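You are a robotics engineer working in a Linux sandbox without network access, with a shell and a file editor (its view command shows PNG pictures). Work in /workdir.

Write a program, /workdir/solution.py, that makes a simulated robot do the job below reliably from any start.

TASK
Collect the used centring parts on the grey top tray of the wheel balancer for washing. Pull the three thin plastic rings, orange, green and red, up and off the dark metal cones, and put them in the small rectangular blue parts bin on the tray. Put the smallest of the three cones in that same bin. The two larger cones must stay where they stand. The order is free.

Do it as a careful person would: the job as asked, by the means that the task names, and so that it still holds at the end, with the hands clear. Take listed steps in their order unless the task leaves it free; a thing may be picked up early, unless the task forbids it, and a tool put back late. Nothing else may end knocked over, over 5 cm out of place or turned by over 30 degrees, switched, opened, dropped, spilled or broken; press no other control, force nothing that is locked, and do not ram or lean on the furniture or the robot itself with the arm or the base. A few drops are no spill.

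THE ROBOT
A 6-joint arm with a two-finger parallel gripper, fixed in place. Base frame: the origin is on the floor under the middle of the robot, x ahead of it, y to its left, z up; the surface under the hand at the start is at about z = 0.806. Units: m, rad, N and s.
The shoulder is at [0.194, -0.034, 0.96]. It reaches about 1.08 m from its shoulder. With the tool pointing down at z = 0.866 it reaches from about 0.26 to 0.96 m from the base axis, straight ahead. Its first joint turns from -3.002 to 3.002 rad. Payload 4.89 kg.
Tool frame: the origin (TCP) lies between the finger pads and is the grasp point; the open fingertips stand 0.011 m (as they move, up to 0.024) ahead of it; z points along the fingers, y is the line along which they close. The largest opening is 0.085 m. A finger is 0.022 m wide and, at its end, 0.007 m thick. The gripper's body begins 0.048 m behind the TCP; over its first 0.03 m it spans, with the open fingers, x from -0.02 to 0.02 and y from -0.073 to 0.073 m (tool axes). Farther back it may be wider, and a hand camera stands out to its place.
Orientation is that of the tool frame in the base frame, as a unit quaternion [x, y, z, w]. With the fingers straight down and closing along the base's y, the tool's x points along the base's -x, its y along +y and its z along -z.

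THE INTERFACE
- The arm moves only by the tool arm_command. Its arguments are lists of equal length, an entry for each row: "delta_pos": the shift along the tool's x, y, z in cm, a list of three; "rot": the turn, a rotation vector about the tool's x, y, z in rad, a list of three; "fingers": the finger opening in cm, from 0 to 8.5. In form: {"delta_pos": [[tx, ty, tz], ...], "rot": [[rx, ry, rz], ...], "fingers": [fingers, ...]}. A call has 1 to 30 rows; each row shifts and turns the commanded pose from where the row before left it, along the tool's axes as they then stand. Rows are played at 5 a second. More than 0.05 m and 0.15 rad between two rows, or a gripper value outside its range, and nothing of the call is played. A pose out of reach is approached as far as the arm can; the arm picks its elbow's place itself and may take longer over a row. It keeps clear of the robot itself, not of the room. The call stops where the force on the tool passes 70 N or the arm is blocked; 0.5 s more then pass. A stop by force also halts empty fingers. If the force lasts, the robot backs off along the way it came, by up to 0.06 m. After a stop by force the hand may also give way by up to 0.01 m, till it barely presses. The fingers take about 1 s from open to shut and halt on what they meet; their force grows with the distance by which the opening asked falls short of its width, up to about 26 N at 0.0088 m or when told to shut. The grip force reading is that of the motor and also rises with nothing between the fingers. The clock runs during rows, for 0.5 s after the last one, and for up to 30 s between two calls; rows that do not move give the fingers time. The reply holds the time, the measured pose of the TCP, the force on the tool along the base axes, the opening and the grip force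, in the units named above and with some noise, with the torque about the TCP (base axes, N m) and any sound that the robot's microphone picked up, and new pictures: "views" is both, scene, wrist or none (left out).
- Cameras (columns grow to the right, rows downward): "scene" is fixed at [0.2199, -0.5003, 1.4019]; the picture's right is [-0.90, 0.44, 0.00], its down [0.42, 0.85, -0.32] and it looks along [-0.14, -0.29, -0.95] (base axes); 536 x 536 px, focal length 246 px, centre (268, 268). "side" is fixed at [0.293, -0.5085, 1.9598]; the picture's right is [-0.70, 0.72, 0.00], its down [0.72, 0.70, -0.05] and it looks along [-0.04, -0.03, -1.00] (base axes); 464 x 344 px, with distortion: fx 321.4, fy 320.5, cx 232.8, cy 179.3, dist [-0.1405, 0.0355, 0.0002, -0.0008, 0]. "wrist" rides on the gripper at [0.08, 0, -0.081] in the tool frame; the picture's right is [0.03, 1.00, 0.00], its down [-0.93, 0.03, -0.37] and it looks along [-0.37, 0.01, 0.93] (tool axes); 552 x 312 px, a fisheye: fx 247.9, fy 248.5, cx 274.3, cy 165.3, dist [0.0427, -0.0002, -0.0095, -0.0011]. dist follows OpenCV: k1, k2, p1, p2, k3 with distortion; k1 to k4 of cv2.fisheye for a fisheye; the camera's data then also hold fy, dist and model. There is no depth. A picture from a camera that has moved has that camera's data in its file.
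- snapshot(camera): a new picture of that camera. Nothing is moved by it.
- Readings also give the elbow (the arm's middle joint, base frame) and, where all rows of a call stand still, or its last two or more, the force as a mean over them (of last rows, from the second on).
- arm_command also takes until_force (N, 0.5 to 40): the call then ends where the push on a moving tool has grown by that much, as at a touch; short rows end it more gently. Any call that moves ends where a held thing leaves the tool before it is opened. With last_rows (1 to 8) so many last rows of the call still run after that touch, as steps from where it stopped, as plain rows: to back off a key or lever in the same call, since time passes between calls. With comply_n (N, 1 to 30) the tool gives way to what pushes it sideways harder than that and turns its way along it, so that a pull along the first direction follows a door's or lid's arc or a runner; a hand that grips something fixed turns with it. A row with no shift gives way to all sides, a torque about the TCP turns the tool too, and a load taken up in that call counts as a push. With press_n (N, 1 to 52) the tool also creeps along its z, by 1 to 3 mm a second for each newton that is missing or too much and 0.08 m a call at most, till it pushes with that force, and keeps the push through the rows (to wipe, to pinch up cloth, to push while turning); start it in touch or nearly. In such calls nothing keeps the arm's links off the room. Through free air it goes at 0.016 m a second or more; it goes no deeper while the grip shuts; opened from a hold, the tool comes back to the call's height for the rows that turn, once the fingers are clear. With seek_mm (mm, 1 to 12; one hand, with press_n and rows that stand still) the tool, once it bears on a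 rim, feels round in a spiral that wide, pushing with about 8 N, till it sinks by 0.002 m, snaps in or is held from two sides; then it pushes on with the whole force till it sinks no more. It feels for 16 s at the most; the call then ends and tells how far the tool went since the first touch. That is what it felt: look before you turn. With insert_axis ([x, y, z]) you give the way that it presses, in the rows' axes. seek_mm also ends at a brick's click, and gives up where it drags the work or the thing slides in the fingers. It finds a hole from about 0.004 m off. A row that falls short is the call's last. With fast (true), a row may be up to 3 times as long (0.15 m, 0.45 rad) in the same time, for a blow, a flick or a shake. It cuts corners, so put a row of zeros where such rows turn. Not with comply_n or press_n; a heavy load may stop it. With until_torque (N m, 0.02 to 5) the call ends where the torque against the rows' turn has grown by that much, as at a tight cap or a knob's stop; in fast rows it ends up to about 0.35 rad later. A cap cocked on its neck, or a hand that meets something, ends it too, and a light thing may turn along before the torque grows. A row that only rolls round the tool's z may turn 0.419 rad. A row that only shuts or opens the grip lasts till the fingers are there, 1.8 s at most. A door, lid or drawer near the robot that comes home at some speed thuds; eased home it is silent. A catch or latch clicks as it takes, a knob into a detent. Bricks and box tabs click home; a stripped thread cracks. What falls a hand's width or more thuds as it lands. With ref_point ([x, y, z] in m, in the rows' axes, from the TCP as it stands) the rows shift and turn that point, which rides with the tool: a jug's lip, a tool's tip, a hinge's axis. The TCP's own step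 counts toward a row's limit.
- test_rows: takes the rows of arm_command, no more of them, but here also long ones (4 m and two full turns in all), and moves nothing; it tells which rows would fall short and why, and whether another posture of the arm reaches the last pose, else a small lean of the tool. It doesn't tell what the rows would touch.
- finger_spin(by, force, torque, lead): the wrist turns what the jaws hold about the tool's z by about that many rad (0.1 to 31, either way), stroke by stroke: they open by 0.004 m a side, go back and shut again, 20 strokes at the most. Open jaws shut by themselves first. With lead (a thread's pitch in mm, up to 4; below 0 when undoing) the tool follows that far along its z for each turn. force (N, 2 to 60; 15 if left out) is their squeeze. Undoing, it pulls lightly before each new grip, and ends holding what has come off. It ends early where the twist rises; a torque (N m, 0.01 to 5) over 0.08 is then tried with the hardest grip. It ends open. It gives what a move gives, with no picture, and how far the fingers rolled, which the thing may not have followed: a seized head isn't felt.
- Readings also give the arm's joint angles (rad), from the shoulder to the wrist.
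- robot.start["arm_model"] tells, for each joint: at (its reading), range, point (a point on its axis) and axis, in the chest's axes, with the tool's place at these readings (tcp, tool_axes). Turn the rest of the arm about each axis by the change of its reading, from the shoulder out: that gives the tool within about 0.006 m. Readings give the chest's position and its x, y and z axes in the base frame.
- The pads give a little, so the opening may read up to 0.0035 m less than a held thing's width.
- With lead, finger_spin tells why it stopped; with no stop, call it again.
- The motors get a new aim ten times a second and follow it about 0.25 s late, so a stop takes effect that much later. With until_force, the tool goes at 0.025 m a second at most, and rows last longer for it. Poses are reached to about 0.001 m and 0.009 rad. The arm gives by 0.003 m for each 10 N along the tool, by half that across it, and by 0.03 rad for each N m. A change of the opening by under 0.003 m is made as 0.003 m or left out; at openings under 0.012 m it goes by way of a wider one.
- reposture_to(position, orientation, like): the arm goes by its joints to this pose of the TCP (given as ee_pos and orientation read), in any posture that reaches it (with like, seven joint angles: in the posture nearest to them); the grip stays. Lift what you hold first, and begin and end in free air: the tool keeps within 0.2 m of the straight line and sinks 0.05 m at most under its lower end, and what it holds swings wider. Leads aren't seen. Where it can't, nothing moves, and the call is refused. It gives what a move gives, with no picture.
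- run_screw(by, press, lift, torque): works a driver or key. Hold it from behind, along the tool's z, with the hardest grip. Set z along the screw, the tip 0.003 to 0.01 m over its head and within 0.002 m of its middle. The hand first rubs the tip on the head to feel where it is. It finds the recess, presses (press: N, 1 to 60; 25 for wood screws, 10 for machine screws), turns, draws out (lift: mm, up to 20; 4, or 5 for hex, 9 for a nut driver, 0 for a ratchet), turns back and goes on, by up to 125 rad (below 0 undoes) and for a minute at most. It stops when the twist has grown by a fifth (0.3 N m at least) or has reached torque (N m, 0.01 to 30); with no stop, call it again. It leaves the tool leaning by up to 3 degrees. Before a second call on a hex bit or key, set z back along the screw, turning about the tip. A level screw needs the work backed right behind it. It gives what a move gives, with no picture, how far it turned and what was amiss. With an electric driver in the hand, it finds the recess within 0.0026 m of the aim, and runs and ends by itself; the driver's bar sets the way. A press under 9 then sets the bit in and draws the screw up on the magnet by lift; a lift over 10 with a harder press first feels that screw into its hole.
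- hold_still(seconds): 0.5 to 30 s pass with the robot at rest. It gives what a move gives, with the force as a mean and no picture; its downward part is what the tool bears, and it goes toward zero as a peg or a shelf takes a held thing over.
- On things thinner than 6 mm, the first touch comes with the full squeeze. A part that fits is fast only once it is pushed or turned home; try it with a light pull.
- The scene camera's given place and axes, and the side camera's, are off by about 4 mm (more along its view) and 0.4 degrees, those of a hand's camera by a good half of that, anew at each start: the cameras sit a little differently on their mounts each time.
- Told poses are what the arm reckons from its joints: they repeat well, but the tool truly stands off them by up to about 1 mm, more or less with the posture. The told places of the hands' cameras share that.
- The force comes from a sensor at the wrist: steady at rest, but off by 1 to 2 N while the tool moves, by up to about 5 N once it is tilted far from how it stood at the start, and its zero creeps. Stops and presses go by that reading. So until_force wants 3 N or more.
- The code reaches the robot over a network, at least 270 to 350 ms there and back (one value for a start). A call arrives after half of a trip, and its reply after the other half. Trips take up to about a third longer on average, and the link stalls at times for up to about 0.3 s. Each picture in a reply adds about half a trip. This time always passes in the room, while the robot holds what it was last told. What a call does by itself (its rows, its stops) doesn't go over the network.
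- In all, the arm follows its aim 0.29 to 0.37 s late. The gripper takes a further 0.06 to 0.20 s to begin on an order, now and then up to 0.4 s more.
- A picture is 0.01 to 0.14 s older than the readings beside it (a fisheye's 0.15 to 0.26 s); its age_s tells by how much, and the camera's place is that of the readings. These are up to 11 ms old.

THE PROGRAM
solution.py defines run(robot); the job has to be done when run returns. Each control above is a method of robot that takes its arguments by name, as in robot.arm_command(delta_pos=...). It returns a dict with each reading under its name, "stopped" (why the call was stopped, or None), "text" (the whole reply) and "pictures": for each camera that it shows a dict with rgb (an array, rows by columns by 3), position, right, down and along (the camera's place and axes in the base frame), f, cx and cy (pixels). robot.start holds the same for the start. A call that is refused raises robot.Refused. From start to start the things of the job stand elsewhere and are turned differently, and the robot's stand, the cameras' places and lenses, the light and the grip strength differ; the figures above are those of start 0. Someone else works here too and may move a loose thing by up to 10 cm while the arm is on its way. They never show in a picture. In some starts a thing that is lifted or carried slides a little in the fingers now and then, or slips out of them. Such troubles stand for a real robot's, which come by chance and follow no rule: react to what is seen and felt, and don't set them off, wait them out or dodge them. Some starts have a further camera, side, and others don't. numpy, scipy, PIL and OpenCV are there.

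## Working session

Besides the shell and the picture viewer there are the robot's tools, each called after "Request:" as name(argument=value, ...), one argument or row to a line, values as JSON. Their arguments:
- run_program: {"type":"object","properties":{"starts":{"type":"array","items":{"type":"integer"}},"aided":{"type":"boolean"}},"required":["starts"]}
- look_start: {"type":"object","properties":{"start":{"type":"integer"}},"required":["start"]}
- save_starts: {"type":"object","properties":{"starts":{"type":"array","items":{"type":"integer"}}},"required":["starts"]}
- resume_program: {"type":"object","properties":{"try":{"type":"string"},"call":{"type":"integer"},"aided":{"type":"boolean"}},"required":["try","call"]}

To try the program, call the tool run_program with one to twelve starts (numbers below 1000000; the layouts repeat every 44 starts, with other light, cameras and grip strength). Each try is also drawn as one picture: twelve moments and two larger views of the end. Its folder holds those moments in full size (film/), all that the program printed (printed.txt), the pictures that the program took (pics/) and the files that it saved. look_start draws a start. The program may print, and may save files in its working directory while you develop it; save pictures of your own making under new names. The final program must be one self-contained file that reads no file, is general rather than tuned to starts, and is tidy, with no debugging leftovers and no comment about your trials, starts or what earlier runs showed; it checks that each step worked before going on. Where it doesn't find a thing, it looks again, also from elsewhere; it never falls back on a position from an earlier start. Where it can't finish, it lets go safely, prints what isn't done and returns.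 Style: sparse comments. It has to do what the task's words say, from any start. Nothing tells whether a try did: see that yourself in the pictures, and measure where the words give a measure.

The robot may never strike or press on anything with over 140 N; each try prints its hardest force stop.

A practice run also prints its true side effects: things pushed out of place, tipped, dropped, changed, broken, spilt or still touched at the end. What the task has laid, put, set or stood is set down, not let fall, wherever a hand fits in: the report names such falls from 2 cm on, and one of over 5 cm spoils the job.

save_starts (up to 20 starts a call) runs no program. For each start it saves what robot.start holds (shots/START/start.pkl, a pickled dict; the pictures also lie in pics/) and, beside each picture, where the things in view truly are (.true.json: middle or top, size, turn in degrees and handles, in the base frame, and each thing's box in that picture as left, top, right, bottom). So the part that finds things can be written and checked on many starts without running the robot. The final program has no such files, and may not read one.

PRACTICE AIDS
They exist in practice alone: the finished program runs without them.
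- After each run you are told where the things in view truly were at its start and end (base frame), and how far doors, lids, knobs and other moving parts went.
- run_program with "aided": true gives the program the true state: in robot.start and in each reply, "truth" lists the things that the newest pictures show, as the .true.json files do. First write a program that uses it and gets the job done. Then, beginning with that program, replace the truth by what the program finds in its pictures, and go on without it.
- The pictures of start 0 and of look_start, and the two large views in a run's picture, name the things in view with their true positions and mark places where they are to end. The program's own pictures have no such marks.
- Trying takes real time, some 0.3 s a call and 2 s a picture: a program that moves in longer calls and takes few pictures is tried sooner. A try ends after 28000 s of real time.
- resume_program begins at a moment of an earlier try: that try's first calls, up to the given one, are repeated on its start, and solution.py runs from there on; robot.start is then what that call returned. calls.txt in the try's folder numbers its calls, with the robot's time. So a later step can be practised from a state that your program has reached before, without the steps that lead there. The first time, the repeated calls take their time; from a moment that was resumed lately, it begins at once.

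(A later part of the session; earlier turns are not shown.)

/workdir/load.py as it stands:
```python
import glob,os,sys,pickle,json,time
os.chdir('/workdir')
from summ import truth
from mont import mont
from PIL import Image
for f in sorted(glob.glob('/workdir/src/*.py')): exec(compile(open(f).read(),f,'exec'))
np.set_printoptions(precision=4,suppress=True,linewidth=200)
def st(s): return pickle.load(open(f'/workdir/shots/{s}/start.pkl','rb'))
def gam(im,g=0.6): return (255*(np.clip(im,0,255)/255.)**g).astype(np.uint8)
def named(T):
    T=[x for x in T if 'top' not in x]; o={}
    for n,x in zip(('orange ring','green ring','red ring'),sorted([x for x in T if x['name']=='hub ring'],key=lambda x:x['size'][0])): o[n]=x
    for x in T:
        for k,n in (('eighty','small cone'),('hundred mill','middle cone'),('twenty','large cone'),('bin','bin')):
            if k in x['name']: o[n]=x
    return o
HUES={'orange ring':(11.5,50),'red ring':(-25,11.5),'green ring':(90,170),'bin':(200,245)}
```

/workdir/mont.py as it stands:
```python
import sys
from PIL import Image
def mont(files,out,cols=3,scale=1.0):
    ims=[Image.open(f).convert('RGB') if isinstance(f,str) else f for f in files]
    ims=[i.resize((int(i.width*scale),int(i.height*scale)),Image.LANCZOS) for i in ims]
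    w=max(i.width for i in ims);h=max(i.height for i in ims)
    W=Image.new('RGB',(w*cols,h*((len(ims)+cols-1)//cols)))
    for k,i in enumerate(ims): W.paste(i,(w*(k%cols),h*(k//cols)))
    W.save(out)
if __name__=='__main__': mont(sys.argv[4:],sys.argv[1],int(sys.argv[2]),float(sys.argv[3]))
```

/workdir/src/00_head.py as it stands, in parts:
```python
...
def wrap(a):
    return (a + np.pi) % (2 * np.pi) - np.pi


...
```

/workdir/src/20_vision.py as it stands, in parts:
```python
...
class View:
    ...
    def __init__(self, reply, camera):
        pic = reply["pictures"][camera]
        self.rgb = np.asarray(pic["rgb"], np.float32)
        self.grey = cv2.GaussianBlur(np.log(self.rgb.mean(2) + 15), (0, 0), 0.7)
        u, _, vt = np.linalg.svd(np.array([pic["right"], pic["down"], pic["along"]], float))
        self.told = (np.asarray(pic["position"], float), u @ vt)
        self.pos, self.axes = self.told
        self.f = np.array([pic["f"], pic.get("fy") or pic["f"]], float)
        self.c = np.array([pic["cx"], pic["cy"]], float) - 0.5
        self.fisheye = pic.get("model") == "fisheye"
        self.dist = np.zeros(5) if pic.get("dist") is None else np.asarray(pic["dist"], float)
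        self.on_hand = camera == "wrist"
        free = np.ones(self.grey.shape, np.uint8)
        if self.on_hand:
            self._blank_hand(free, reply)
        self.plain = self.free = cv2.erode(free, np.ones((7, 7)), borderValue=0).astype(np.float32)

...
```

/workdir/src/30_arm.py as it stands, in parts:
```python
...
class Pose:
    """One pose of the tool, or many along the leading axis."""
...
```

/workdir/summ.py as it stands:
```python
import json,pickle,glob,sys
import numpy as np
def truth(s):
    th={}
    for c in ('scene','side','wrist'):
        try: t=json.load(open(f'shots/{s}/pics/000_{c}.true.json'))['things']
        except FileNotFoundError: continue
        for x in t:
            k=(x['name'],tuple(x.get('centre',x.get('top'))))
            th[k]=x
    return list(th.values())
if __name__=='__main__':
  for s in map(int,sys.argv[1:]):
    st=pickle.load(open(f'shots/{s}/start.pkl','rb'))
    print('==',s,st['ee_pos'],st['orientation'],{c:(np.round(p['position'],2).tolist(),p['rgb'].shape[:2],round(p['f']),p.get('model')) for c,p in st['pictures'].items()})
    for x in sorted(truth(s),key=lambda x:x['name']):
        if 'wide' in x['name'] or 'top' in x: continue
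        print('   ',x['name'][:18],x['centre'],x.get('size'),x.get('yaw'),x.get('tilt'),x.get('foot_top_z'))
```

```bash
        slack = excess((Bin.FOOT - Bin.WALL) * tub.scale - 0.002, part.wide)
        below = list(self.stored.values())
        if len(below) < 2 and part.is_ring:
            wanted = -slack * (np.sign(below[0].centre[:2]) if below else 1)
        else:
            top = max(below, key=lambda p: p.centre[2] + 0.01 * p.wide, default=None)
            wanted = np.array([0, 0 if top is None else top.centre[1] * (0.7 if part.is_ring else 1)])
        spots = np.vstack([lattice(*[np.linspace(-s, s, n) for s, n in zip(slack, (3, 7))], [0]), np.append(wanted, 0)])
        for spot in spots:
            tops = [p.centre[2] + p.height / 2 for p in below if flat_distance(p.centre, spot) < p.wide + part.wide - 0.008]
            spot[2] = max(tops + [Bin.FLOOR * tub.scale])
        return tub.world(spots), (flat_distance(spots, np.append(wanted, 0)) / 0.03) ** 1.5

    def set_down(self, release):
        """Lowers the held part till it rests, lets go and lifts the hand; False if it is stopped too high."""
        arm = self.arm
        above = arm.pose
        arm.feel(release.pose.shifted(-0.002 * UP), slow_part=0.025)
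        if arm.pose.p[2] - release.pose.p[2] > 0.022 and self.holding():
            arm.move(above, 0.015)
            return False
        self.let_go(release.opening)
        return True

    def let_go(self, opening):
        arm = self.arm
        arm.grip(opening)
        self.held = None
        arm.move(arm.kin.within_reach(arm.pose.shifted(0.04 * UP)), 0.01)

    def lay_down(self, name, views, others):
        """Lays the held part on the bare tray, as flat as the arm can, to take it anew."""
        spots = self.free_spots(self.last_seen[name], views, self.held.wide + 0.02)[:120:10]
        costs = flat_distance(spots, self.last_seen[name]) + excess(flat_distance(spots, self.arm.kin.base), 0.8) * 5
        release = len(spots) and self.plan.release(self.held, spots, costs, others, 0.0, (15, 30, 45, 55, 62))
        if release and self.travel(release.pose.shifted(0.06 * UP)):
            self.last_seen[name] = release.pose.carry(self.held).centre
            self.set_down(release)

    def place(self, name, greatest_fall):
        """Carries the held part into the bin, looking again from above it before going down."""
        arm = self.arm
        aimed = False
        for _ in range(7):
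            release = self.plan.release(self.held, *self.bin_spots(name), [self.bin], self.bin.yaw)
            if release is None or release.fall > greatest_fall:
                return
            above = arm.kin.within_reach(release.pose.shifted((TRAVEL_HEIGHT - self.plan.lowest(release.pose, self.held.rims)) * UP))
            arrived = self.travel(above, picture=not aimed)
            self.last_seen[name] = self.on_floor(arm.measured.carry(self.held).centre, 0.02)
            if not self.holding():
                self.held = None
                return
            if not aimed:
                aimed = self.update_bin([self.view_with_load(name)]) or self.update_bin(self.fixed_views()) and False
            elif arrived and self.set_down(release):
                return
            else:
                aimed = False

    def in_bin(self, name):
        """Looks into the bin, and notes the part if it lies there."""
        view = self.look(self.bin.centre + 0.02 * UP, 0.25)
        if not self.update_bin([view]):
            self.find_bin()
            view = self.look(self.bin.centre + 0.02 * UP, 0.25)
        part = find_in_bin(name, self.bin, view, self.hues, self.radii)
        self.stored.pop(name, None)
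        if part is not None:
            self.stored[name] = Pose(self.bin.centre, self.bin.axes).in_hand(part)
        return part is not None

    def collect(self, name):
        failed = []
        for attempt in range(6):
            self.arm.opening = RING_OPENING
            found = self.locate(name)
            if found is None:
                return
            part, views = found
            others = self.neighbours(name, part.centre, views)
            if self.bin.holds(part.centre) and self.in_bin(name):
                return
            if part.is_ring:
                part, self.radii[name] = self.settled(part, others), part.radius
            grasp = self.plan.grasp(part, others, failed)
            if grasp is None:
                return
            if not self.pick(name, part, grasp):
                failed.append(grasp.pose)
                continue
            self.place(name, 0.02)
            if self.held is not None and attempt < 3:
                self.lay_down(name, views, others)
                if self.held is None:
                    continue
            if self.held is not None:
                self.place(name, 0.045)
            if self.held is not None:
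                raise GiveUp(f"the {name} could not be set into the bin")
            if self.in_bin(name):
                return

    def work(self):
        self.survey()
        self.calibrate()
        self.find_bin()
        for name in 2 * ORDER:
            if name not in self.stored:
                self.collect(name)

    def withdraw(self):
        """Sets down whatever is still held and lifts the hand clear."""
        arm = self.arm
        if self.held is not None:
            arm.feel(arm.pose.shifted(-self.plan.lowest(arm.pose, self.held.rims) * UP))
            self.let_go(arm.width + 0.012)
        if self.tray is not None:
            rise = excess(0.16, self.plan.lowest(arm.pose, hand_shape(mm(arm.width))[0]))
            arm.move(arm.kin.within_reach(arm.pose.shifted(rise * UP)), 0.02)


def run(robot):
    job = Job(robot)
    try:
        job.work()
    except (GiveUp, robot.Refused) as reason:
        print(f"Stopped: {reason}")
    job.withdraw()
    missing = [name for name in ORDER if name not in job.stored]
    print("Not in the bin: " + ", ".join(missing) if missing else "The three rings and the small cone are in the bin.")
E
python3 - <<'E'
s=open('/workdir/src/20_vision.py').read()
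s=s.replace('''    def correct(self, mount):''','''    def hide(self, part):
        """Leaves out the pixels that a part covers."""
        hull = cv2.convexHull(self.project(part.rims).astype(np.int32))
        for image in (self.free, self.plain, self.colour):
            cv2.fillPoly(image, [hull], 0)
            cv2.polylines(image, [hull], True, 0, 13)

    def correct(self, mount):''')
s=s.replace('hand_links(round(1000 * reply["width"]))','hand_links(mm(reply["width"]))')
s=s.replace('''def ring_pixels(''','''def warm_split(views, tray):
    """The hue halfway between those of the red and the orange ring, if both show."""
    warm, medians = (-25, 50), []
    for spot in colour_spots(views, tray, warm, 0.03, 1e-4, 2):
        hues = np.hstack([v.hue[ring_pixels(v, warm, spot, 0.055)[1] > 0] for v in views])
        medians += [np.median(hues)] if len(hues) else []
    return np.mean(medians) if len(medians) == 2 and np.ptp(medians) > 8 else None


def bare_places(views, tray, radius):
    """Points of the tray's floor with nothing dark or coloured within the radius."""
    cell = 0.005
    grid = tray_map(tray, 0, cell)
    bare = np.zeros(grid.shape[:2], bool)
    for view in views:
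        px = view.project(grid)
        seen = (sample(view.plain, px) > 0.9) & (angle_between(view.pos - grid, UP) < 1.1)
        grey = sample(view.grey, px)
        if seen.any():
            bare |= seen & (grey > np.median(grey[seen]) - 0.3)
    bare &= tray.wall_distance(grid + 0.01 * UP) > cell
    room = cv2.distanceTransform(np.pad(bare, 1).astype(np.uint8), cv2.DIST_L2, 5)[1:-1, 1:-1] * cell
    return grid[::3, ::3][room[::3, ::3] > radius]


def ring_pixels(''')
s=s.replace('''def fit_mount(ring, views, hues, rest_height):
    """How the hand's camera is off its told place, from views of a ring whose lowest point has a known height."""
    sets = [(v, ring_pixels(v, hues, ring.centre, ring.wide + 0.02)[0]) for v in views]
''','''def fit_mount(ring, views, hues, floor):
    """How the hand's camera is off its told place, from views of a ring that rests on the floor or on a cone."""
    sets = [(v, ring_pixels(v, hues, ring.centre, ring.wide + 0.02)[0]) for v in views]
    sag = ring.wide * np.sin(ring.tilt) * (ring.tilt > 0.1) + ring.height / 2 * np.cos(ring.tilt)
    level = min((floor + sag, floor + sag + CONE_HEIGHT * USUAL_SCALE), key=lambda z: abs(z - ring.centre[2]))
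    level_error = 0.0012 if abs(level - ring.centre[2]) < 0.012 else 1.0
''')
s=s.replace('''        sag = ring.wide * np.sin(ring.tilt) * (ring.tilt > 0.1) + ring.height / 2 * np.cos(ring.tilt)
        return np.hstack([np.sign(misses) * np.sqrt(np.log1p(misses ** 2) * 1000 / len(misses)),
                          (moved.centre[2] - sag - rest_height) / 0.001,''','''        return np.hstack([np.sign(misses) * np.sqrt(np.log1p(misses ** 2) * 1000 / len(misses)),
                          (moved.centre[2] - level) / level_error,''')
a=s.index("def find_cones"); b=s.index("class BinSight")
s=s[:a]+'''def find_cones(views, tray, near=None, within=np.inf, scale=USUAL_SCALE):
    """The upright cones that show in the views, by name."""
    fits = []
    for foot in dark_spots(views, tray, 0.043, 0.008, 3 if near is not None else 6, near, within):
        seeing = [v for v in views if v.sees(foot + 0.04 * UP)]
        if seeing:
            fits.append(fit_upright_cone(CONE_RADII, foot, seeing, scale))
    found = {}
    for score, name, cone in sorted(fits, key=lambda f: -f[0]):
        apart = all(flat_distance(cone.centre, c.centre) > 0.8 * (cone.wide + c.wide) for c in found.values())
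        if score > 0.2 and apart and name not in found:
            found[name] = cone
    return found


'''+s[b:]
s+='''

def find_in_bin(name, tub, view, hues, radii):
    """The named part, if a picture from above shows it in the bin."""
    inside = tub.world(tub.scale * lattice(np.linspace(-0.04, 0.04, 41), np.linspace(-0.066, 0.066, 67), [0.015]))
    if name in RING_RADII:
        hits = inside[sample(view.tint(hues[name], on_tray=False), view.project(inside)) > 0.11]
        if len(hits) < 25:
            return None
        guess = Part.ring(name, hits.mean(0), UP, radii[name])
        ring = fit_ring(name, guess, [view], hues[name], on_tray=False, trust=(0.015, 0.5, 0.0003))
        return ring if ring is not None and tub.holds(ring.centre) else None
    inside = inside + 0.03 * UP
    hits = inside[sample(view.plain, view.project(inside)) > 0.5]
    return Part.cone(name, hits.mean(0) - 0.02 * UP, tub.scale) if len(hits) > 0.2 * len(inside) else None
'''
open('/workdir/src/20_vision.py','w').write(s)
s=open('/workdir/src/10_things.py').read()
s=s.replace('USUAL_SCALE = 0.96','CONE_HEIGHT, CONE_BORE = 0.045, 0.02\nUSUAL_SCALE = 0.96')
s=s.replace('''        wide, narrow = CONE_RADII[name]
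        return cls(foot + UP * 0.0225 * scale, UP, wide * scale, narrow * scale, 0.02 * scale, 0.045 * scale)''','''        wide, narrow, bore, height = scale * np.array(CONE_RADII[name] + (CONE_BORE, CONE_HEIGHT))
        return cls(foot + UP * height / 2, UP, wide, narrow, bore, height)''')
open('/workdir/src/10_things.py','w').write(s)
E
cat > dev/wrap.py <<'E'


# ---- development logging
import pickle, time, traceback
np.set_printoptions(precision=3, suppress=True, linewidth=200)
_T = {}
_LOG = []
_OUT = []
def _say(*a):
    _OUT.append(' '.join(str(x) for x in a))
def _note(r):
    for x in r.get('truth') or []:
        if 'centre' not in x: continue
        if x['name'] == 'hub ring':
            _T['ring%.4f' % x['size'][0]] = x
        for k, n in (('eighty', 'small cone'), ('hundred mill', 'middle cone'), ('twenty', 'large cone'), ('bin', 'bin')):
            if k in x['name']: _T[n] = x
def _true(name):
    if name in RING_RADII:
        ks = sorted(k for k in _T if k.startswith('ring'))
        return _T[ks[('orange ring', 'green ring', 'red ring').index(name)]] if len(ks) == 3 else None
    return _T.get(name)
def _fmt(x):
    if isinstance(x, Part): return 'Part(%s t%.0f r%.1f)' % (np.round(x.centre, 4).tolist(), np.degrees(x.tilt), 1e3 * x.wide)
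    if isinstance(x, Bin): return 'Bin(%s y%.0f s%.3f)' % (x.centre, np.degrees(wrap(x.yaw)), x.scale)
    if isinstance(x, Pose): return 'Pose(%s l%.0f)' % (x.p, np.degrees(x.lean))
    if isinstance(x, Grasp): return 'Grasp(%s o%.0f held %s c%.2f)' % (_fmt(x.pose), 1e3 * x.opening, _fmt(x.held), x.cost)
    if isinstance(x, Release): return 'Release(%s fall %.0f)' % (_fmt(x.pose), 1e3 * x.fall)
    if isinstance(x, View): return 'V%d' % getattr(x, 'n', -1)
    if isinstance(x, (list, tuple)): return '[' + ' '.join(_fmt(y) for y in x) + ']'
    if isinstance(x, np.ndarray) and x.size > 6: return 'arr'
    if isinstance(x, float): return '%.4f' % x
    return str(x)
class _Robot:
    def __init__(self, r):
        self.r = r; self.start = r.start; self.Refused = r.Refused; self.n = 0
        _note(r.start); r.start['n'] = 0; _LOG.append(r.start)
    def __getattr__(self, k):
        f = getattr(self.r, k)
        def g(**kw):
            r = f(**kw); self.n += 1; r['n'] = self.n; _note(r)
            _LOG.append(r)
            if r.get('stopped') or 'out of reach' in r['text']:
                _say('   #%d STOP' % self.n, (r.get('stopped') or r['text'])[:110], r.get('ee_pos'), r.get('contact_force'))
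            return r
        return g
_depth = [0]
def _trace(cls, name, extra=None, args=True):
    f = getattr(cls, name)
    def g(self, *a, **k):
        t = time.process_time(); _depth[0] += 1
        try: r = f(self, *a, **k)
        finally: _depth[0] -= 1
        _say(' ' * _depth[0] + '#%d' % _R[0].n, name, _fmt(a) if args else '', '->', _fmt(r), extra(self, a, r) if extra else '', '(%.1fs)' % (time.process_time() - t))
        return r
    setattr(cls, name, g)
_vi = View.__init__
def _vinit(self, reply, camera):
    _vi(self, reply, camera); self.n = reply.get('n', -1)
View.__init__ = _vinit
def _err(name, part):
    t = _true(name)
    return '' if t is None or part is None else 'ERR %s tilt %s size %s' % (np.round(1e3 * (part.centre - t['centre']), 1), t.get('tilt'), t['size'])
_trace(Job, 'survey', lambda s, a, r: (s.hues['red ring'], s.tray))
_trace(Job, 'locate', lambda s, a, r: _err(a[0], r and r[0]))
_trace(Job, 'see_ring')
_trace(Job, 'touch_floor', args=False)
_trace(Job, 'calibrate', lambda s, a, r: (1e3 * s.mount, s.tray))
_trace(Job, 'neighbours', args=False)
_trace(Job, 'update_bin', lambda s, a, r: _fmt(s.bin) + (' ERR %s %.1f' % (np.round(1e3 * (s.bin.centre - _T['bin']['centre'])[:2], 1), np.degrees(wrap(s.bin.yaw - np.radians(_T['bin']['yaw'])))) if 'bin' in _T and s.bin else ''))
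_trace(Job, 'still_there', args=False)
_trace(Job, 'pick', lambda s, a, r: 'w %.4f F %s' % (s.arm.width, s.arm.force), args=False)
_trace(Job, 'view_with_load', lambda s, a, r: _fmt(s.held) + ' w %.4f ' % s.arm.width + _err(a[0], s.arm.measured.carry(s.held)), args=False)
_trace(Job, 'set_down', args=False)
_trace(Job, 'lay_down', args=False)
_trace(Job, 'in_bin', lambda s, a, r: _fmt(s.stored.get(a[0])) + (_err(a[0], Pose(s.bin.centre, s.bin.axes).carry(s.stored[a[0]])) if r else ''))
_trace(Planner, 'grasp', args=False)
_trace(Planner, 'release', args=False)
_trace(Arm, 'feel', lambda s, a, r: 'off %s' % np.round(1e3 * (s.measured.p - a[0].p), 1), args=False)
_trace(Arm, 'grip', lambda s, a, r: 'w %.4f F %s' % (s.width, s.force))
_R = [None]
_run = run
def run(robot):
    _R[0] = _Robot(robot)
    try:
        _run(_R[0])
    except Exception:
        _say(traceback.format_exc()); print(traceback.format_exc()[-600:])
    open('trace.txt', 'w').write('\n'.join(_OUT) + '\n')
    pickle.dump([{k: v for k, v in r.items() if k != 'text'} for r in _LOG], open('log.pkl', 'wb'))
E
cat > mk.sh <<'E'
cd /workdir; cat src/*.py dev/wrap.py > solution.py; python3 -m py_compile solution.py
E
sh mk.sh; python3 -c "
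import pickle; print(pickle.load(open('/workdir/runs/005_start0/log.pkl','rb'))[3].get('truth'))"; df -h /workdir | tail -1
```

```text
[{'name': 'hub ring', 'centre': [0.407, -0.564, 0.853], 'size': [0.063, 0.066, 0.01], 'yaw': 13.0, 'tilt': 0, 'foot_top_z': [0.848, 0.858]}, {'name': 'blue weight bin', 'top': [0.209, -0.936, 0.809], 'size': [0.084, 0.131], 'yaw': 0.0}, {'name': 'hub ring', 'centre': [0.63, -0.669, 0.853], 'size': [0.068, 0.072, 0.01], 'yaw': -130.0, 'tilt': 0, 'foot_top_z': [0.848, 0.858]}, {'name': 'hub ring', 'centre': [0.202, -0.611, 0.811], 'size': [0.052, 0.055, 0.01], 'yaw': 54.0, 'tilt': 180, 'foot_top_z': [0.806, 0.816]}, {'name': 'blue weight bin', 'centre': [0.209, -0.936, 0.841], 'size': [0.098, 0.15, 0.07], 'yaw': 0.0, 'tilt': 0, 'foot_top_z': [0.806, 0.876]}, {'name': 'eighty millimetre centring cone', 'centre': [0.12, -0.479, 0.827], 'size': [0.075, 0.071, 0.042], 'yaw': 4.0, 'tilt': 0, 'foot_top_z': [0.806, 0.848]}, {'name': 'one hundred millimetre centring cone', 'centre': [0.412, -0.561, 0.827], 'size': [0.094, 0.089, 0.042], 'yaw': -94.0, 'tilt': 0, 'foot_top_z': [0.806, 0.848]}, {'name': 'one hundred twenty millimetre centring cone', 'centre': [0.619, -0.663, 0.827], 'size': [0.112, 0.107, 0.042], 'yaw': 140.0, 'tilt': 0, 'foot_top_z': [0.806, 0.848]}, {'name': 'wide wheel balancer distance arm', 'centre': [0.018, -0.373, 0.809], 'handles': [[0.012, -0.374, 0.846]], 'moves': 'slides', 'axis': [-1.0, -0.1, 0.0], 'now': -0.0, 'shut_open': [0.0, 0.18]}, {'name': 'wide wheel balancer shaft', 'centre': [-0.098, -0.747, 0.706], 'moves': 'turns', 'axis': [-1.0, -0.1, 0.0], 'pivot': [-0.032, -0.74, 0.706], 'now': -0.0, 'shut_open': [0.0, 360.0]}]
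/dev/vda        252G  1.7G   80G   2% /
```

Request:
run_program(
  starts=[0],
  aided=true,
)

```text
start 0: the program ran to its end; ended at 353 s after 110 calls; force stops 0; side effects: none; picture: runs/009_start0/film.png
truly, at the start (base frame, m): hub ring middle [0.407, -0.564, 0.853], turned 13.0 degrees; blue weight bin top [0.209, -0.936, 0.809], turned 0.0 degrees; hub ring middle [0.63, -0.669, 0.853], turned -130.0 degrees; hub ring middle [0.2, -0.491, 0.811], turned 58.0 degrees; blue weight bin middle [0.209, -0.936, 0.841], turned 0.0 degrees; eighty millimetre centring cone middle [0.12, -0.478, 0.827], turned 4.0 degrees; one hundred millimetre centring cone middle [0.412, -0.561, 0.827], turned -94.0 degrees; one hundred twenty millimetre centring cone middle [0.619, -0.663, 0.827], turned 140.0 degrees; wide wheel balancer distance arm middle [0.018, -0.373, 0.809], slid to -0.0 (shut 0.0, open 0.18); wide wheel balancer shaft middle [-0.098, -0.747, 0.706], turned to -0.0 degrees (shut 0.0, open 360.0)
truly, at the end (base frame, m): blue weight bin top [0.209, -0.936, 0.809], turned 0.0 degrees; hub ring middle [0.203, -0.911, 0.823], turned 47.0 degrees; hub ring middle [0.209, -0.975, 0.814], turned -1.0 degrees; blue weight bin middle [0.209, -0.936, 0.841], turned 0.0 degrees; eighty millimetre centring cone middle [0.21, -0.912, 0.849], turned -128.0 degrees; one hundred millimetre centring cone middle [0.412, -0.561, 0.827], turned -94.0 degrees; one hundred twenty millimetre centring cone middle [0.619, -0.663, 0.827], turned 140.0 degrees; wide wheel balancer start button middle [0.623, -1.038, 0.886], slid to -0.0 (shut 0.0, open 0.004); wide wheel balancer stop button middle [0.553, -1.045, 0.886], slid to -0.0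 (shut 0.0, open 0.004)
truly, parts that move: wide wheel balancer distance arm slides from 0 (shut) to 180 (open) mm: -0 at the start, -0 to -0 on the way, -0 at the end; wide wheel balancer shaft turns from 0 (shut) to 360 (open) degrees: -0 at the start, -0 to -0 on the way, -0 at the end; wide wheel balancer clamp switch turns from 0 (shut) to 90 (open) degrees: -0 at the start, -0 to -0 on the way, -0 at the end; wide wheel balancer stop button slides from 0 (shut) to 4 (open) mm: -0 at the start, -0 to -0 on the way, -0 at the end; wide wheel balancer start button slides from 0 (shut) to 4 (open) mm: -0 at the start, -0 to -0 on the way, -0 at the end
Stopped: the blue bin was not found
Not in the bin: small cone
```

```bash
cd /workdir && cut -c1-230 runs/009_start0/trace.txt | head -90; ls -la runs/009_start0
```

```text
#0 survey [] -> None ((-25, np.float32(12.643253)), Tray(centre=array([ 0.453, -0.675,  0.81 ]), yaw=np.float64(0.10386157188670274))) (2.2s)
  #1 see_ring [green ring [V1] [ 0.407 -0.564  0.84 ] 0.2000] -> [Part([0.335, -0.5305, 0.9948] t61 r35.9) 0.1307]  (0.1s)
  #3 see_ring [green ring [V3] [ 0.413 -0.564  0.84 ] 0.2000] -> [Part([0.3764, -0.5864, 0.9931] t77 r35.8) 0.0741]  (0.1s)
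  #4 see_ring [green ring [V4] [ 0.343 -0.592  0.84 ] 0.2000] -> [Part([0.3175, -0.61, 0.9983] t51 r35.9) 0.1646]  (0.1s)
  #8 see_ring [green ring [V8] [ 0.418 -0.56   0.84 ] 0.2000] -> [Part([0.3379, -0.5687, 0.995] t77 r35.9) 0.1058]  (0.1s)
  #9 see_ring [green ring [V9] [ 0.349 -0.588  0.84 ] 0.2000] -> [Part([0.3365, -0.6267, 0.9936] t71 r35.9) 0.2778]  (0.1s)
  #11 see_ring [green ring [V11] [ 0.415 -0.56   0.84 ] 0.2000] -> [Part([0.337, -0.5675, 0.9957] t66 r35.9) 0.1587]  (0.1s)
  #12 see_ring [green ring [V12] [ 0.454 -0.496  0.84 ] 0.2000] -> [Part([0.3659, -0.5187, 0.9934] t73 r35.9) 0.0889]  (0.1s)
  #14 see_ring [green ring [V14] [ 0.413 -0.567  0.84 ] 0.2000] -> [Part([0.3903, -0.5999, 0.9938] t76 r35.8) 0.1852]  (0.1s)
  #15 see_ring [green ring [V15] [ 0.339 -0.553  0.84 ] 0.2000] -> [Part([0.3862, -0.6216, 0.9943] t71 r35.9) 0.1010]  (0.1s)
  #17 see_ring [green ring [V17] [ 0.412 -0.555  0.84 ] 0.2000] -> [Part([0.4079, -0.6313, 0.9966] t59 r35.9) 0.4444]  (0.1s)
  #18 see_ring [green ring [V18] [ 0.357 -0.606  0.84 ] 0.2000] -> [Part([0.397, -0.5854, 0.873] t82 r31.7) 1.2500]  (0.1s)
  #19 see_ring [green ring [V18 V19] [ 0.397 -0.585  0.86 ] 0.0500] -> [Part([0.4044, -0.5663, 0.8559] t1 r35.0) 1.2500]  (0.2s)
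 #19 locate [green ring] -> [Part([0.4044, -0.5663, 0.8559] t1 r35.0) [V18 V19]] ERR [-2.6 -2.3  2.9] tilt 0 size [0.063, 0.066, 0.01] (2.4s)
 #22 see_ring [green ring [V18 V19 V21 V22] [ 0.404 -0.566  0.856] 0.0500] -> [Part([0.4032, -0.5644, 0.8569] t0 r34.7) 1.2500]  (0.3s)
   #24 STOP stopped in row 16: the force on the tool changed by as much as was asked; the commanded pose now lies on the r [0.4193, -0.6565, 0.8302] [-0.1, 0.2, 0.6]
  #24 feel  -> False off [-0.1 -0.1 21. ] (0.0s)
 #26 touch_floor  -> 0.8060  (0.0s)
#26 calibrate [] -> None (array([ 1.713, -0.518,  2.008,  0.673, -1.573, -0.641]), Tray(centre=array([ 0.453, -0.674,  0.806]), yaw=np.float64(0.0989228714119944))) (2.9s)
#29 update_bin [[V27 V29]] -> True Bin([ 0.209 -0.935  0.806] y-0 s0.957) ERR [0.1 0.6] -0.1 (0.2s)
 #30 see_ring [orange ring [V30] [ 0.197 -0.493  0.84 ] 0.2000] -> [Part([0.1941, -0.5701, 0.9932] t65 r29.9) 0.2116]  (0.1s)
 #32 see_ring [orange ring [V32] [ 0.191 -0.503  0.836] 0.2000] -> [Part([0.1956, -0.5145, 0.8494] t56 r25.0) 1.2469]  (0.1s)
 #33 see_ring [orange ring [V32 V33] [ 0.196 -0.514  0.849] 0.0500] -> [Part([0.198, -0.4933, 0.8122] t1 r29.4) 1.2500]  (0.2s)
#33 locate [orange ring] -> [Part([0.198, -0.4933, 0.8122] t1 r29.4) [V32 V33]] ERR [-2.  -2.3  1.2] tilt 180 size [0.052, 0.055, 0.01] (0.6s)
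 #33 see_ring [red ring [V32 V33] [ 0.198 -0.493  0.812] 0.1600] -> [None 0.0000]  (0.0s)
 #33 see_ring [green ring [V32 V33] [ 0.198 -0.493  0.812] 0.1600] -> [None 0.0000]  (0.0s)
#33 neighbours  -> [Part([0.1194, -0.4782, 0.8273] t0 r37.9) Bin([ 0.209 -0.935  0.806] y-0 s0.957)]  (0.5s)
#33 grasp  -> Grasp(Pose([ 0.186 -0.473  0.832] l0) o28 held Part([-0.0, -0.0236, 0.021] t0 r29.4) c0.12)  (0.1s)
 #34 still_there  -> True  (0.0s)
 #36 feel  -> True off [-0.9 -0.2  1.1] (0.0s)
 #37 grip [0.0000] -> True w 0.0120 F [-0.01  0.1   0.11] (0.0s)
#39 pick  -> True w 0.0120 F [ 0.01  0.53 -0.33] (0.1s)
#39 release  -> Release(Pose([ 0.209 -0.935  0.836] l12) fall 6)  (0.3s)
#40 view_with_load  -> V40 Part([0.0007, -0.0222, 0.0188] t1 r29.4) w 0.0120 ERR [-3.7  2.1  3.2] tilt 168 size [0.052, 0.055, 0.01] (0.0s)
#40 update_bin [[V40]] -> True Bin([ 0.206 -0.938  0.806] y-0 s0.957) ERR [-3.4 -1.9] -0.2 (0.0s)
#40 release  -> Release(Pose([ 0.215 -0.95   0.837] l18) fall 8)  (0.3s)
   #42 STOP stopped in row 20: the force on the tool changed by as much as was asked; the commanded pose now lies on the r [0.2134, -0.9493, 0.8392] [1.8, 1.0, 2.2]
 #42 feel  -> False off [-1.2  0.5  4.3] (0.0s)
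 #43 grip [0.0230] -> True w 0.0232 F [1.48 0.78 1.87] (0.0s)
#44 set_down  -> True  (0.0s)
 #45 update_bin [[V45]] -> True Bin([ 0.206 -0.932  0.806] y-1 s0.957) ERR [-2.8  3.6] -0.6 (0.0s)
#45 in_bin [orange ring] -> True Part([-0.0011, -0.041, 0.0139] t4 r29.3)ERR [-3.3  1.6 -3.1] tilt 162 size [0.052, 0.055, 0.01] (0.1s)
 #46 see_ring [green ring [V46] [ 0.404 -0.566  0.856] 0.2000] -> [Part([0.368, -0.6232, 0.986] t64 r35.9) 0.0926]  (0.1s)
 #48 see_ring [green ring [V48] [ 0.414 -0.565  0.836] 0.2000] -> [Part([0.4002, -0.5641, 0.871] t8 r32.3) 1.2500]  (0.1s)
 #49 see_ring [green ring [V48 V49] [ 0.4   -0.564  0.856] 0.0500] -> [Part([0.4036, -0.5643, 0.8548] t1 r34.6) 1.2500]  (0.2s)
#49 locate [green ring] -> [Part([0.4036, -0.5643, 0.8548] t1 r34.6) [V48 V49]] ERR [-3.4 -0.3  1.8] tilt 0 size [0.063, 0.066, 0.01] (0.6s)
 #49 see_ring [red ring [V48 V49] [ 0.404 -0.564  0.855] 0.1600] -> [None 0.0000]  (0.0s)
#49 neighbours  -> [Part([0.412, -0.5604, 0.8272] t0 r47.1) Part([0.2051, -0.5078, 0.8273] t0 r37.9) Bin([ 0.206 -0.932  0.806] y-1 s0.957)]  (0.4s)
#49 grasp  -> Grasp(Pose([ 0.376 -0.557  0.874] l0) o28 held Part([0.0, -0.0289, 0.021] t0 r34.6) c0.12)  (0.2s)
 #50 still_there  -> True  (0.0s)
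 #52 feel  -> True off [ 0.   0.5 -1.8] (0.0s)
 #53 grip [0.0000] -> True w 0.0120 F [0.36 0.25 0.4 ] (0.0s)
#55 pick  -> True w 0.0120 F [ 0.41  0.18 -0.07] (0.1s)
#55 release  -> Release(Pose([ 0.212 -0.926  0.847] l12) fall 7)  (0.4s)
#57 view_with_load  -> V57 Part([0.0011, -0.0282, 0.0193] t3 r34.6) w 0.0120 ERR [-12.2 -81.9   2.3] tilt 10 size [0.063, 0.066, 0.01] (0.0s)
#57 update_bin [[V57]] -> True Bin([ 0.211 -0.937  0.806] y-1 s0.957) ERR [ 2.3 -1.4] -0.7 (0.1s)
#57 release  -> Release(Pose([ 0.216 -0.931  0.845] l12) fall 6)  (0.4s)
   #59 STOP stopped in row 20: the force on the tool changed by as much as was asked; the commanded pose now lies on the r [0.2168, -0.93, 0.8449] [0.4, -0.3, 1.3]
 #59 feel  -> False off [0.4 0.9 2.3] (0.0s)
 #60 grip [0.0230] -> True w 0.0232 F [ 0.39 -0.32  1.  ] (0.0s)
#61 set_down  -> True  (0.0s)
 #62 update_bin [[V62]] -> True Bin([ 0.211 -0.933  0.806] y0 s0.957) ERR [1.5 3.3] 0.2 (0.0s)
#62 in_bin [green ring] -> True Part([0.0078, 0.0274, 0.0146] t3 r34.6)ERR [ 2.2 -1.3  6.6] tilt 0 size [0.063, 0.066, 0.01] (0.1s)
 #63 see_ring [red ring [V63] [ 0.638 -0.667  0.84 ] 0.2000] -> [Part([0.6329, -0.6521, 0.8689] t56 r34.1) 1.2500]  (0.1s)
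 #64 see_ring [red ring [V63 V64] [ 0.633 -0.652  0.856] 0.0500] -> [Part([0.6318, -0.6659, 0.8542] t1 r37.7) 1.2500]  (0.2s)
#64 locate [red ring] -> [Part([0.6318, -0.6659, 0.8542] t1 r37.7) [V63 V64]] ERR [1.8 3.1 1.2] tilt 0 size [0.068, 0.072, 0.01] (0.4s)
#64 neighbours  -> [Part([0.6194, -0.6628, 0.8269] t0 r55.8) Part([0.4591, -0.5434, 0.8278] t0 r38.7) Bin([ 0.211 -0.933  0.806] y0 s0.957)]  (0.3s)
#64 grasp  -> Grasp(Pose([ 0.648 -0.638  0.874] l0) o28 held Part([0.0, 0.0319, 0.021] t0 r37.7) c0.12)  (0.1s)
 #65 still_there  -> True  (0.0s)
 #67 feel  -> True off [-1.7  0.7  2.5] (0.0s)
 #68 grip [0.0000] -> True w 0.0040 F [ 0.06  0.45 -0.23] (0.0s)
#70 pick  -> True w 0.0040 F [ 0.4   0.37 -0.37] (0.1s)
#70 release  -> Release(Pose([ 0.195 -0.928  0.865] l12) fall 8)  (0.5s)
#72 view_with_load  -> V72 Part([0.007, 0.0289, 0.0222] t1 r37.7) w 0.0040 ERR [-2.3 -2.8  2.4] tilt 13 size [0.068, 0.072, 0.01] (0.0s)
#72 update_bin [[V72]] -> True Bin([ 0.205 -0.938  0.806] y-0 s0.957) ERR [-3.7 -1.6] -0.1 (0.1s)
#72 release  -> Release(Pose([ 0.19  -0.931  0.864] l12) fall 7)  (0.3s)
 #74 feel  -> True off [-0.5 -0.4 -0.9] (0.0s)
 #75 grip [0.0160] -> True w 0.0160 F [0.62 0.26 0.76] (0.0s)
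#76 set_down  -> True  (0.0s)
 #77 update_bin [[V77]] -> True Bin([ 0.207 -0.932  0.806] y-1 s0.957) ERR [-2.4  3.7] -0.8 (0.0s)
#77 in_bin [red ring] -> True Part([-0.0071, 0.0207, 0.018] t43 r37.7)ERR [-2.2  0.5  0. ] tilt 14 size [0.068, 0.072, 0.01] (0.1s)
#79 locate [small cone] -> [Part([0.1196, -0.4784, 0.8271] t0 r37.5) [V78 V79]] ERR [-0.4 -0.4  0.1] tilt 0 size [0.075, 0.071, 0.042] (0.5s)
#79 neighbours  -> [Bin([ 0.207 -0.932  0.806] y-1 s0.957)]  (0.4s)
#79 grasp  -> Grasp(Pose([ 0.12  -0.503  0.846] l0) o40 held Part([0.0, 0.0251, 0.0185] t180 r37.5) c0.00)  (0.1s)
 #80 still_there  -> True  (0.0s)
 #82 feel  -> True off [-1.1 -0.2 -1.2] (0.0s)
 #83 grip [0.0000] -> True w 0.0188 F [-0.28 -0.06 -0.13] (0.0s)
#85 pick  -> True w 0.0188 F [ 0.39  0.63 -6.16] (0.1s)
#85 release  -> Release(Pose([ 0.193 -0.894  0.871] l6) fall 4)  (0.2s)
#86 view_with_load  -> V86 Part([0.0, 0.0251, 0.0185] t180 r37.5) w 0.0188 ERR [ 1.3 -1.3 -1.7] tilt 5 size [0.075, 0.071, 0.042] (0.0s)
total 36328
drwxr-xr-x  4 agent agent     4096 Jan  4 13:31 .
drwxr-xr-x 11 agent agent     4096 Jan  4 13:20 ..
-rw-r--r--  1 agent agent     2487 Jan  1  1970 calls.txt
drwxr-xr-x  2 agent agent     4096 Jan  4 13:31 film
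-rw-r--r--  1 agent agent  1271407 Jan  1  1970 film.png
-rw-r--r--  1 agent agent 35809320 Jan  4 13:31 log.pkl
drwxr-xr-x  2 agent agent     4096 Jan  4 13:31 pics
-rw-r--r--  1 agent agent       63 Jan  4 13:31 printed.txt
-rw-r--r--  1 agent agent    76486 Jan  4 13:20 solution.py
-rw-r--r--  1 agent agent     9646 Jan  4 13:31 trace.txt
```

View /workdir/runs/009_start0/film.png

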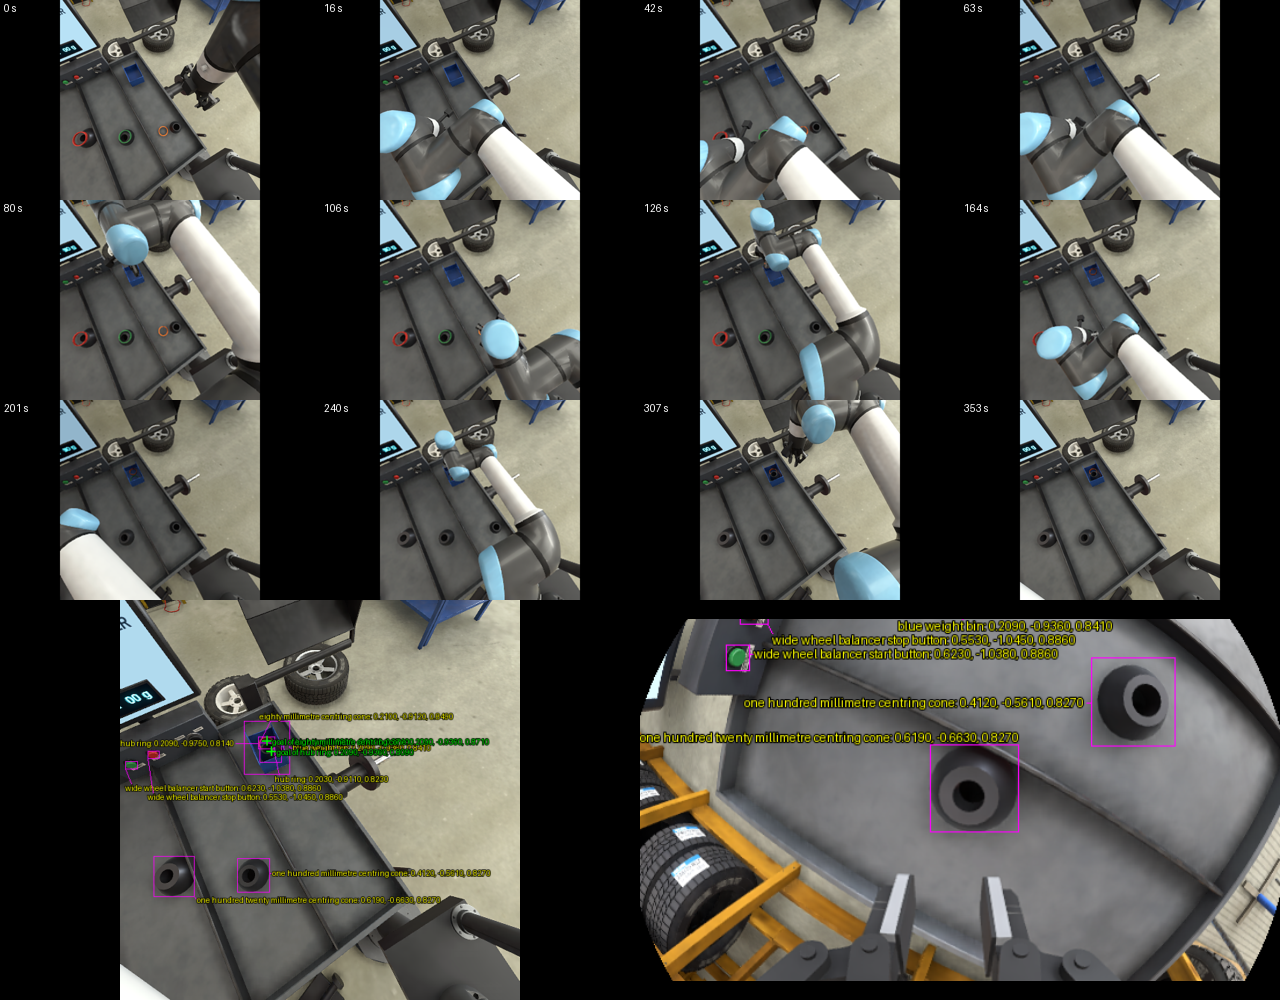

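```bash
cd /workdir && cat > t_held.py <<'E'
from load import *
L=pickle.load(open(sys.argv[1]+'/log.pkl','rb'))
for r in L:
    if 'ee_pos' in r and r.get('truth'):
        P=Pose(np.array(r['ee_pos']),Rot.from_quat(r['orientation']).as_matrix())
        for x in r['truth']:
            if x['name']=='hub ring' and np.linalg.norm(P.p-x['centre'])<0.06:
                print(r.get('n'),r['width'],x['size'],'in hand',np.round(1e3*(x['centre']-P.p)@P.R,1),'yaw rel',round(np.degrees(wrap(np.radians(x['yaw'])-np.arctan2(P.R[1,1],P.R[0,1])))),x['tilt'], bool(r.get('pictures')))
E
python3 t_held.py runs/009_start0; python3 t_held.py runs/005_start0
cat > show.py <<'E'
from load import *
L=pickle.load(open(sys.argv[1]+'/log.pkl','rb'))
by={r['n']:r for r in L}
ims=[]
for n in sys.argv[4:]:
    p=by[int(n)]['pictures']; p=p.get('wrist') or list(p.values())[0]
    im=gam(p['rgb'],0.8).copy(); cv2.putText(im,n,(5,20),0,0.7,(255,255,0),2); ims.append(Image.fromarray(im))
mont(ims,'pics/m.png',int(sys.argv[2]),float(sys.argv[3]))
E
python3 show.py runs/009_start0 3 1.0 40 57 72 45 62 77
```

```text
36 0.028 [0.052, 0.055, 0.01] in hand [ -3.7 -23.   22. ] yaw rel -62 180 False
37 0.012 [0.052, 0.055, 0.01] in hand [ -3.3 -21.6  22. ] yaw rel -62 180 False
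38 0.012 [0.052, 0.055, 0.01] in hand [ -3.  -21.8  21.6] yaw rel -62 180 False
39 0.012 [0.052, 0.055, 0.01] in hand [ -3.1 -21.7  21.4] yaw rel -62 180 False
40 0.012 [0.052, 0.055, 0.01] in hand [ -3.1 -21.5  22.4] yaw rel -62 168 True
41 0.012 [0.052, 0.055, 0.01] in hand [ -3.4 -21.3  21.6] yaw rel -60 162 False
42 0.012 [0.052, 0.055, 0.01] in hand [ -3.2 -22.   21.4] yaw rel -60 162 False
52 0.028 [0.063, 0.066, 0.01] in hand [ -0.7 -32.1  19.5] yaw rel -152 0 False
53 0.012 [0.063, 0.066, 0.01] in hand [ -0.4 -31.2  19.7] yaw rel -153 1 False
54 0.012 [0.063, 0.066, 0.01] in hand [ -0.6 -31.1  18.8] yaw rel -153 1 False
55 0.012 [0.063, 0.066, 0.01] in hand [  0.4 -31.4  19.7] yaw rel -153 1 False
56 0.012 [0.063, 0.066, 0.01] in hand [ -0.1 -31.5  19.3] yaw rel -153 10 False
59 0.012 [0.063, 0.066, 0.01] in hand [  0.  -30.9  19.8] yaw rel -152 12 False
59 0.012 [0.052, 0.055, 0.01] in hand [-7.  37.5 39.8] yaw rel 90 180 False
60 0.0232 [0.063, 0.066, 0.01] in hand [ -1.  -32.   24.7] yaw rel -154 0 False
60 0.0232 [0.052, 0.055, 0.01] in hand [-7.1 37.5 39.8] yaw rel 90 180 False
67 0.028 [0.068, 0.072, 0.01] in hand [ 1.6 35.3 23.4] yaw rel -10 0 False
68 0.004 [0.068, 0.072, 0.01] in hand [ 6.7 32.3 23.5] yaw rel 0 1 False
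69 0.004 [0.068, 0.072, 0.01] in hand [ 6.7 32.6 23.4] yaw rel 0 1 False
70 0.004 [0.068, 0.072, 0.01] in hand [ 6.8 32.5 23.2] yaw rel 0 1 False
71 0.004 [0.068, 0.072, 0.01] in hand [ 6.2 32.2 23.4] yaw rel 0 11 False
72 0.004 [0.068, 0.072, 0.01] in hand [ 6.6 32.9 23.9] yaw rel 1 13 True
73 0.004 [0.068, 0.072, 0.01] in hand [ 6.4 32.6 23.1] yaw rel 0 13 False
74 0.004 [0.068, 0.072, 0.01] in hand [ 6.5 32.7 23.5] yaw rel 0 13 False
75 0.016 [0.068, 0.072, 0.01] in hand [10.  27.7 32.8] yaw rel 4 14 False
88 0.0188 [0.063, 0.066, 0.01] in hand [14.2 19.7 54.8] yaw rel 161 0 False
88 0.0188 [0.068, 0.072, 0.01] in hand [-2.  16.3 45.7] yaw rel 92 2 False
89 0.0296 [0.063, 0.066, 0.01] in hand [14.1 19.7 54.9] yaw rel 161 0 False
89 0.0296 [0.068, 0.072, 0.01] in hand [-1.4 15.5 46.6] yaw rel 92 0 False
None 0.0124 [0.052, 0.055, 0.01] in hand [-1.2 24.6 21. ] yaw rel -36 180 True
None 0.0124 [0.052, 0.055, 0.01] in hand [-1.  25.  20.2] yaw rel -36 180 True
None 0.0124 [0.052, 0.055, 0.01] in hand [-2.  24.4 21. ] yaw rel -36 180 True
None 0.022 [0.063, 0.066, 0.01] in hand [ 0.  29.5 20.9] yaw rel -77 0 True
None 0.004 [0.063, 0.066, 0.01] in hand [ 1.9 27.4 21.3] yaw rel -72 0 True
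None 0.004 [0.063, 0.066, 0.01] in hand [ 2.3 27.1 20.5] yaw rel -72 0 True
```

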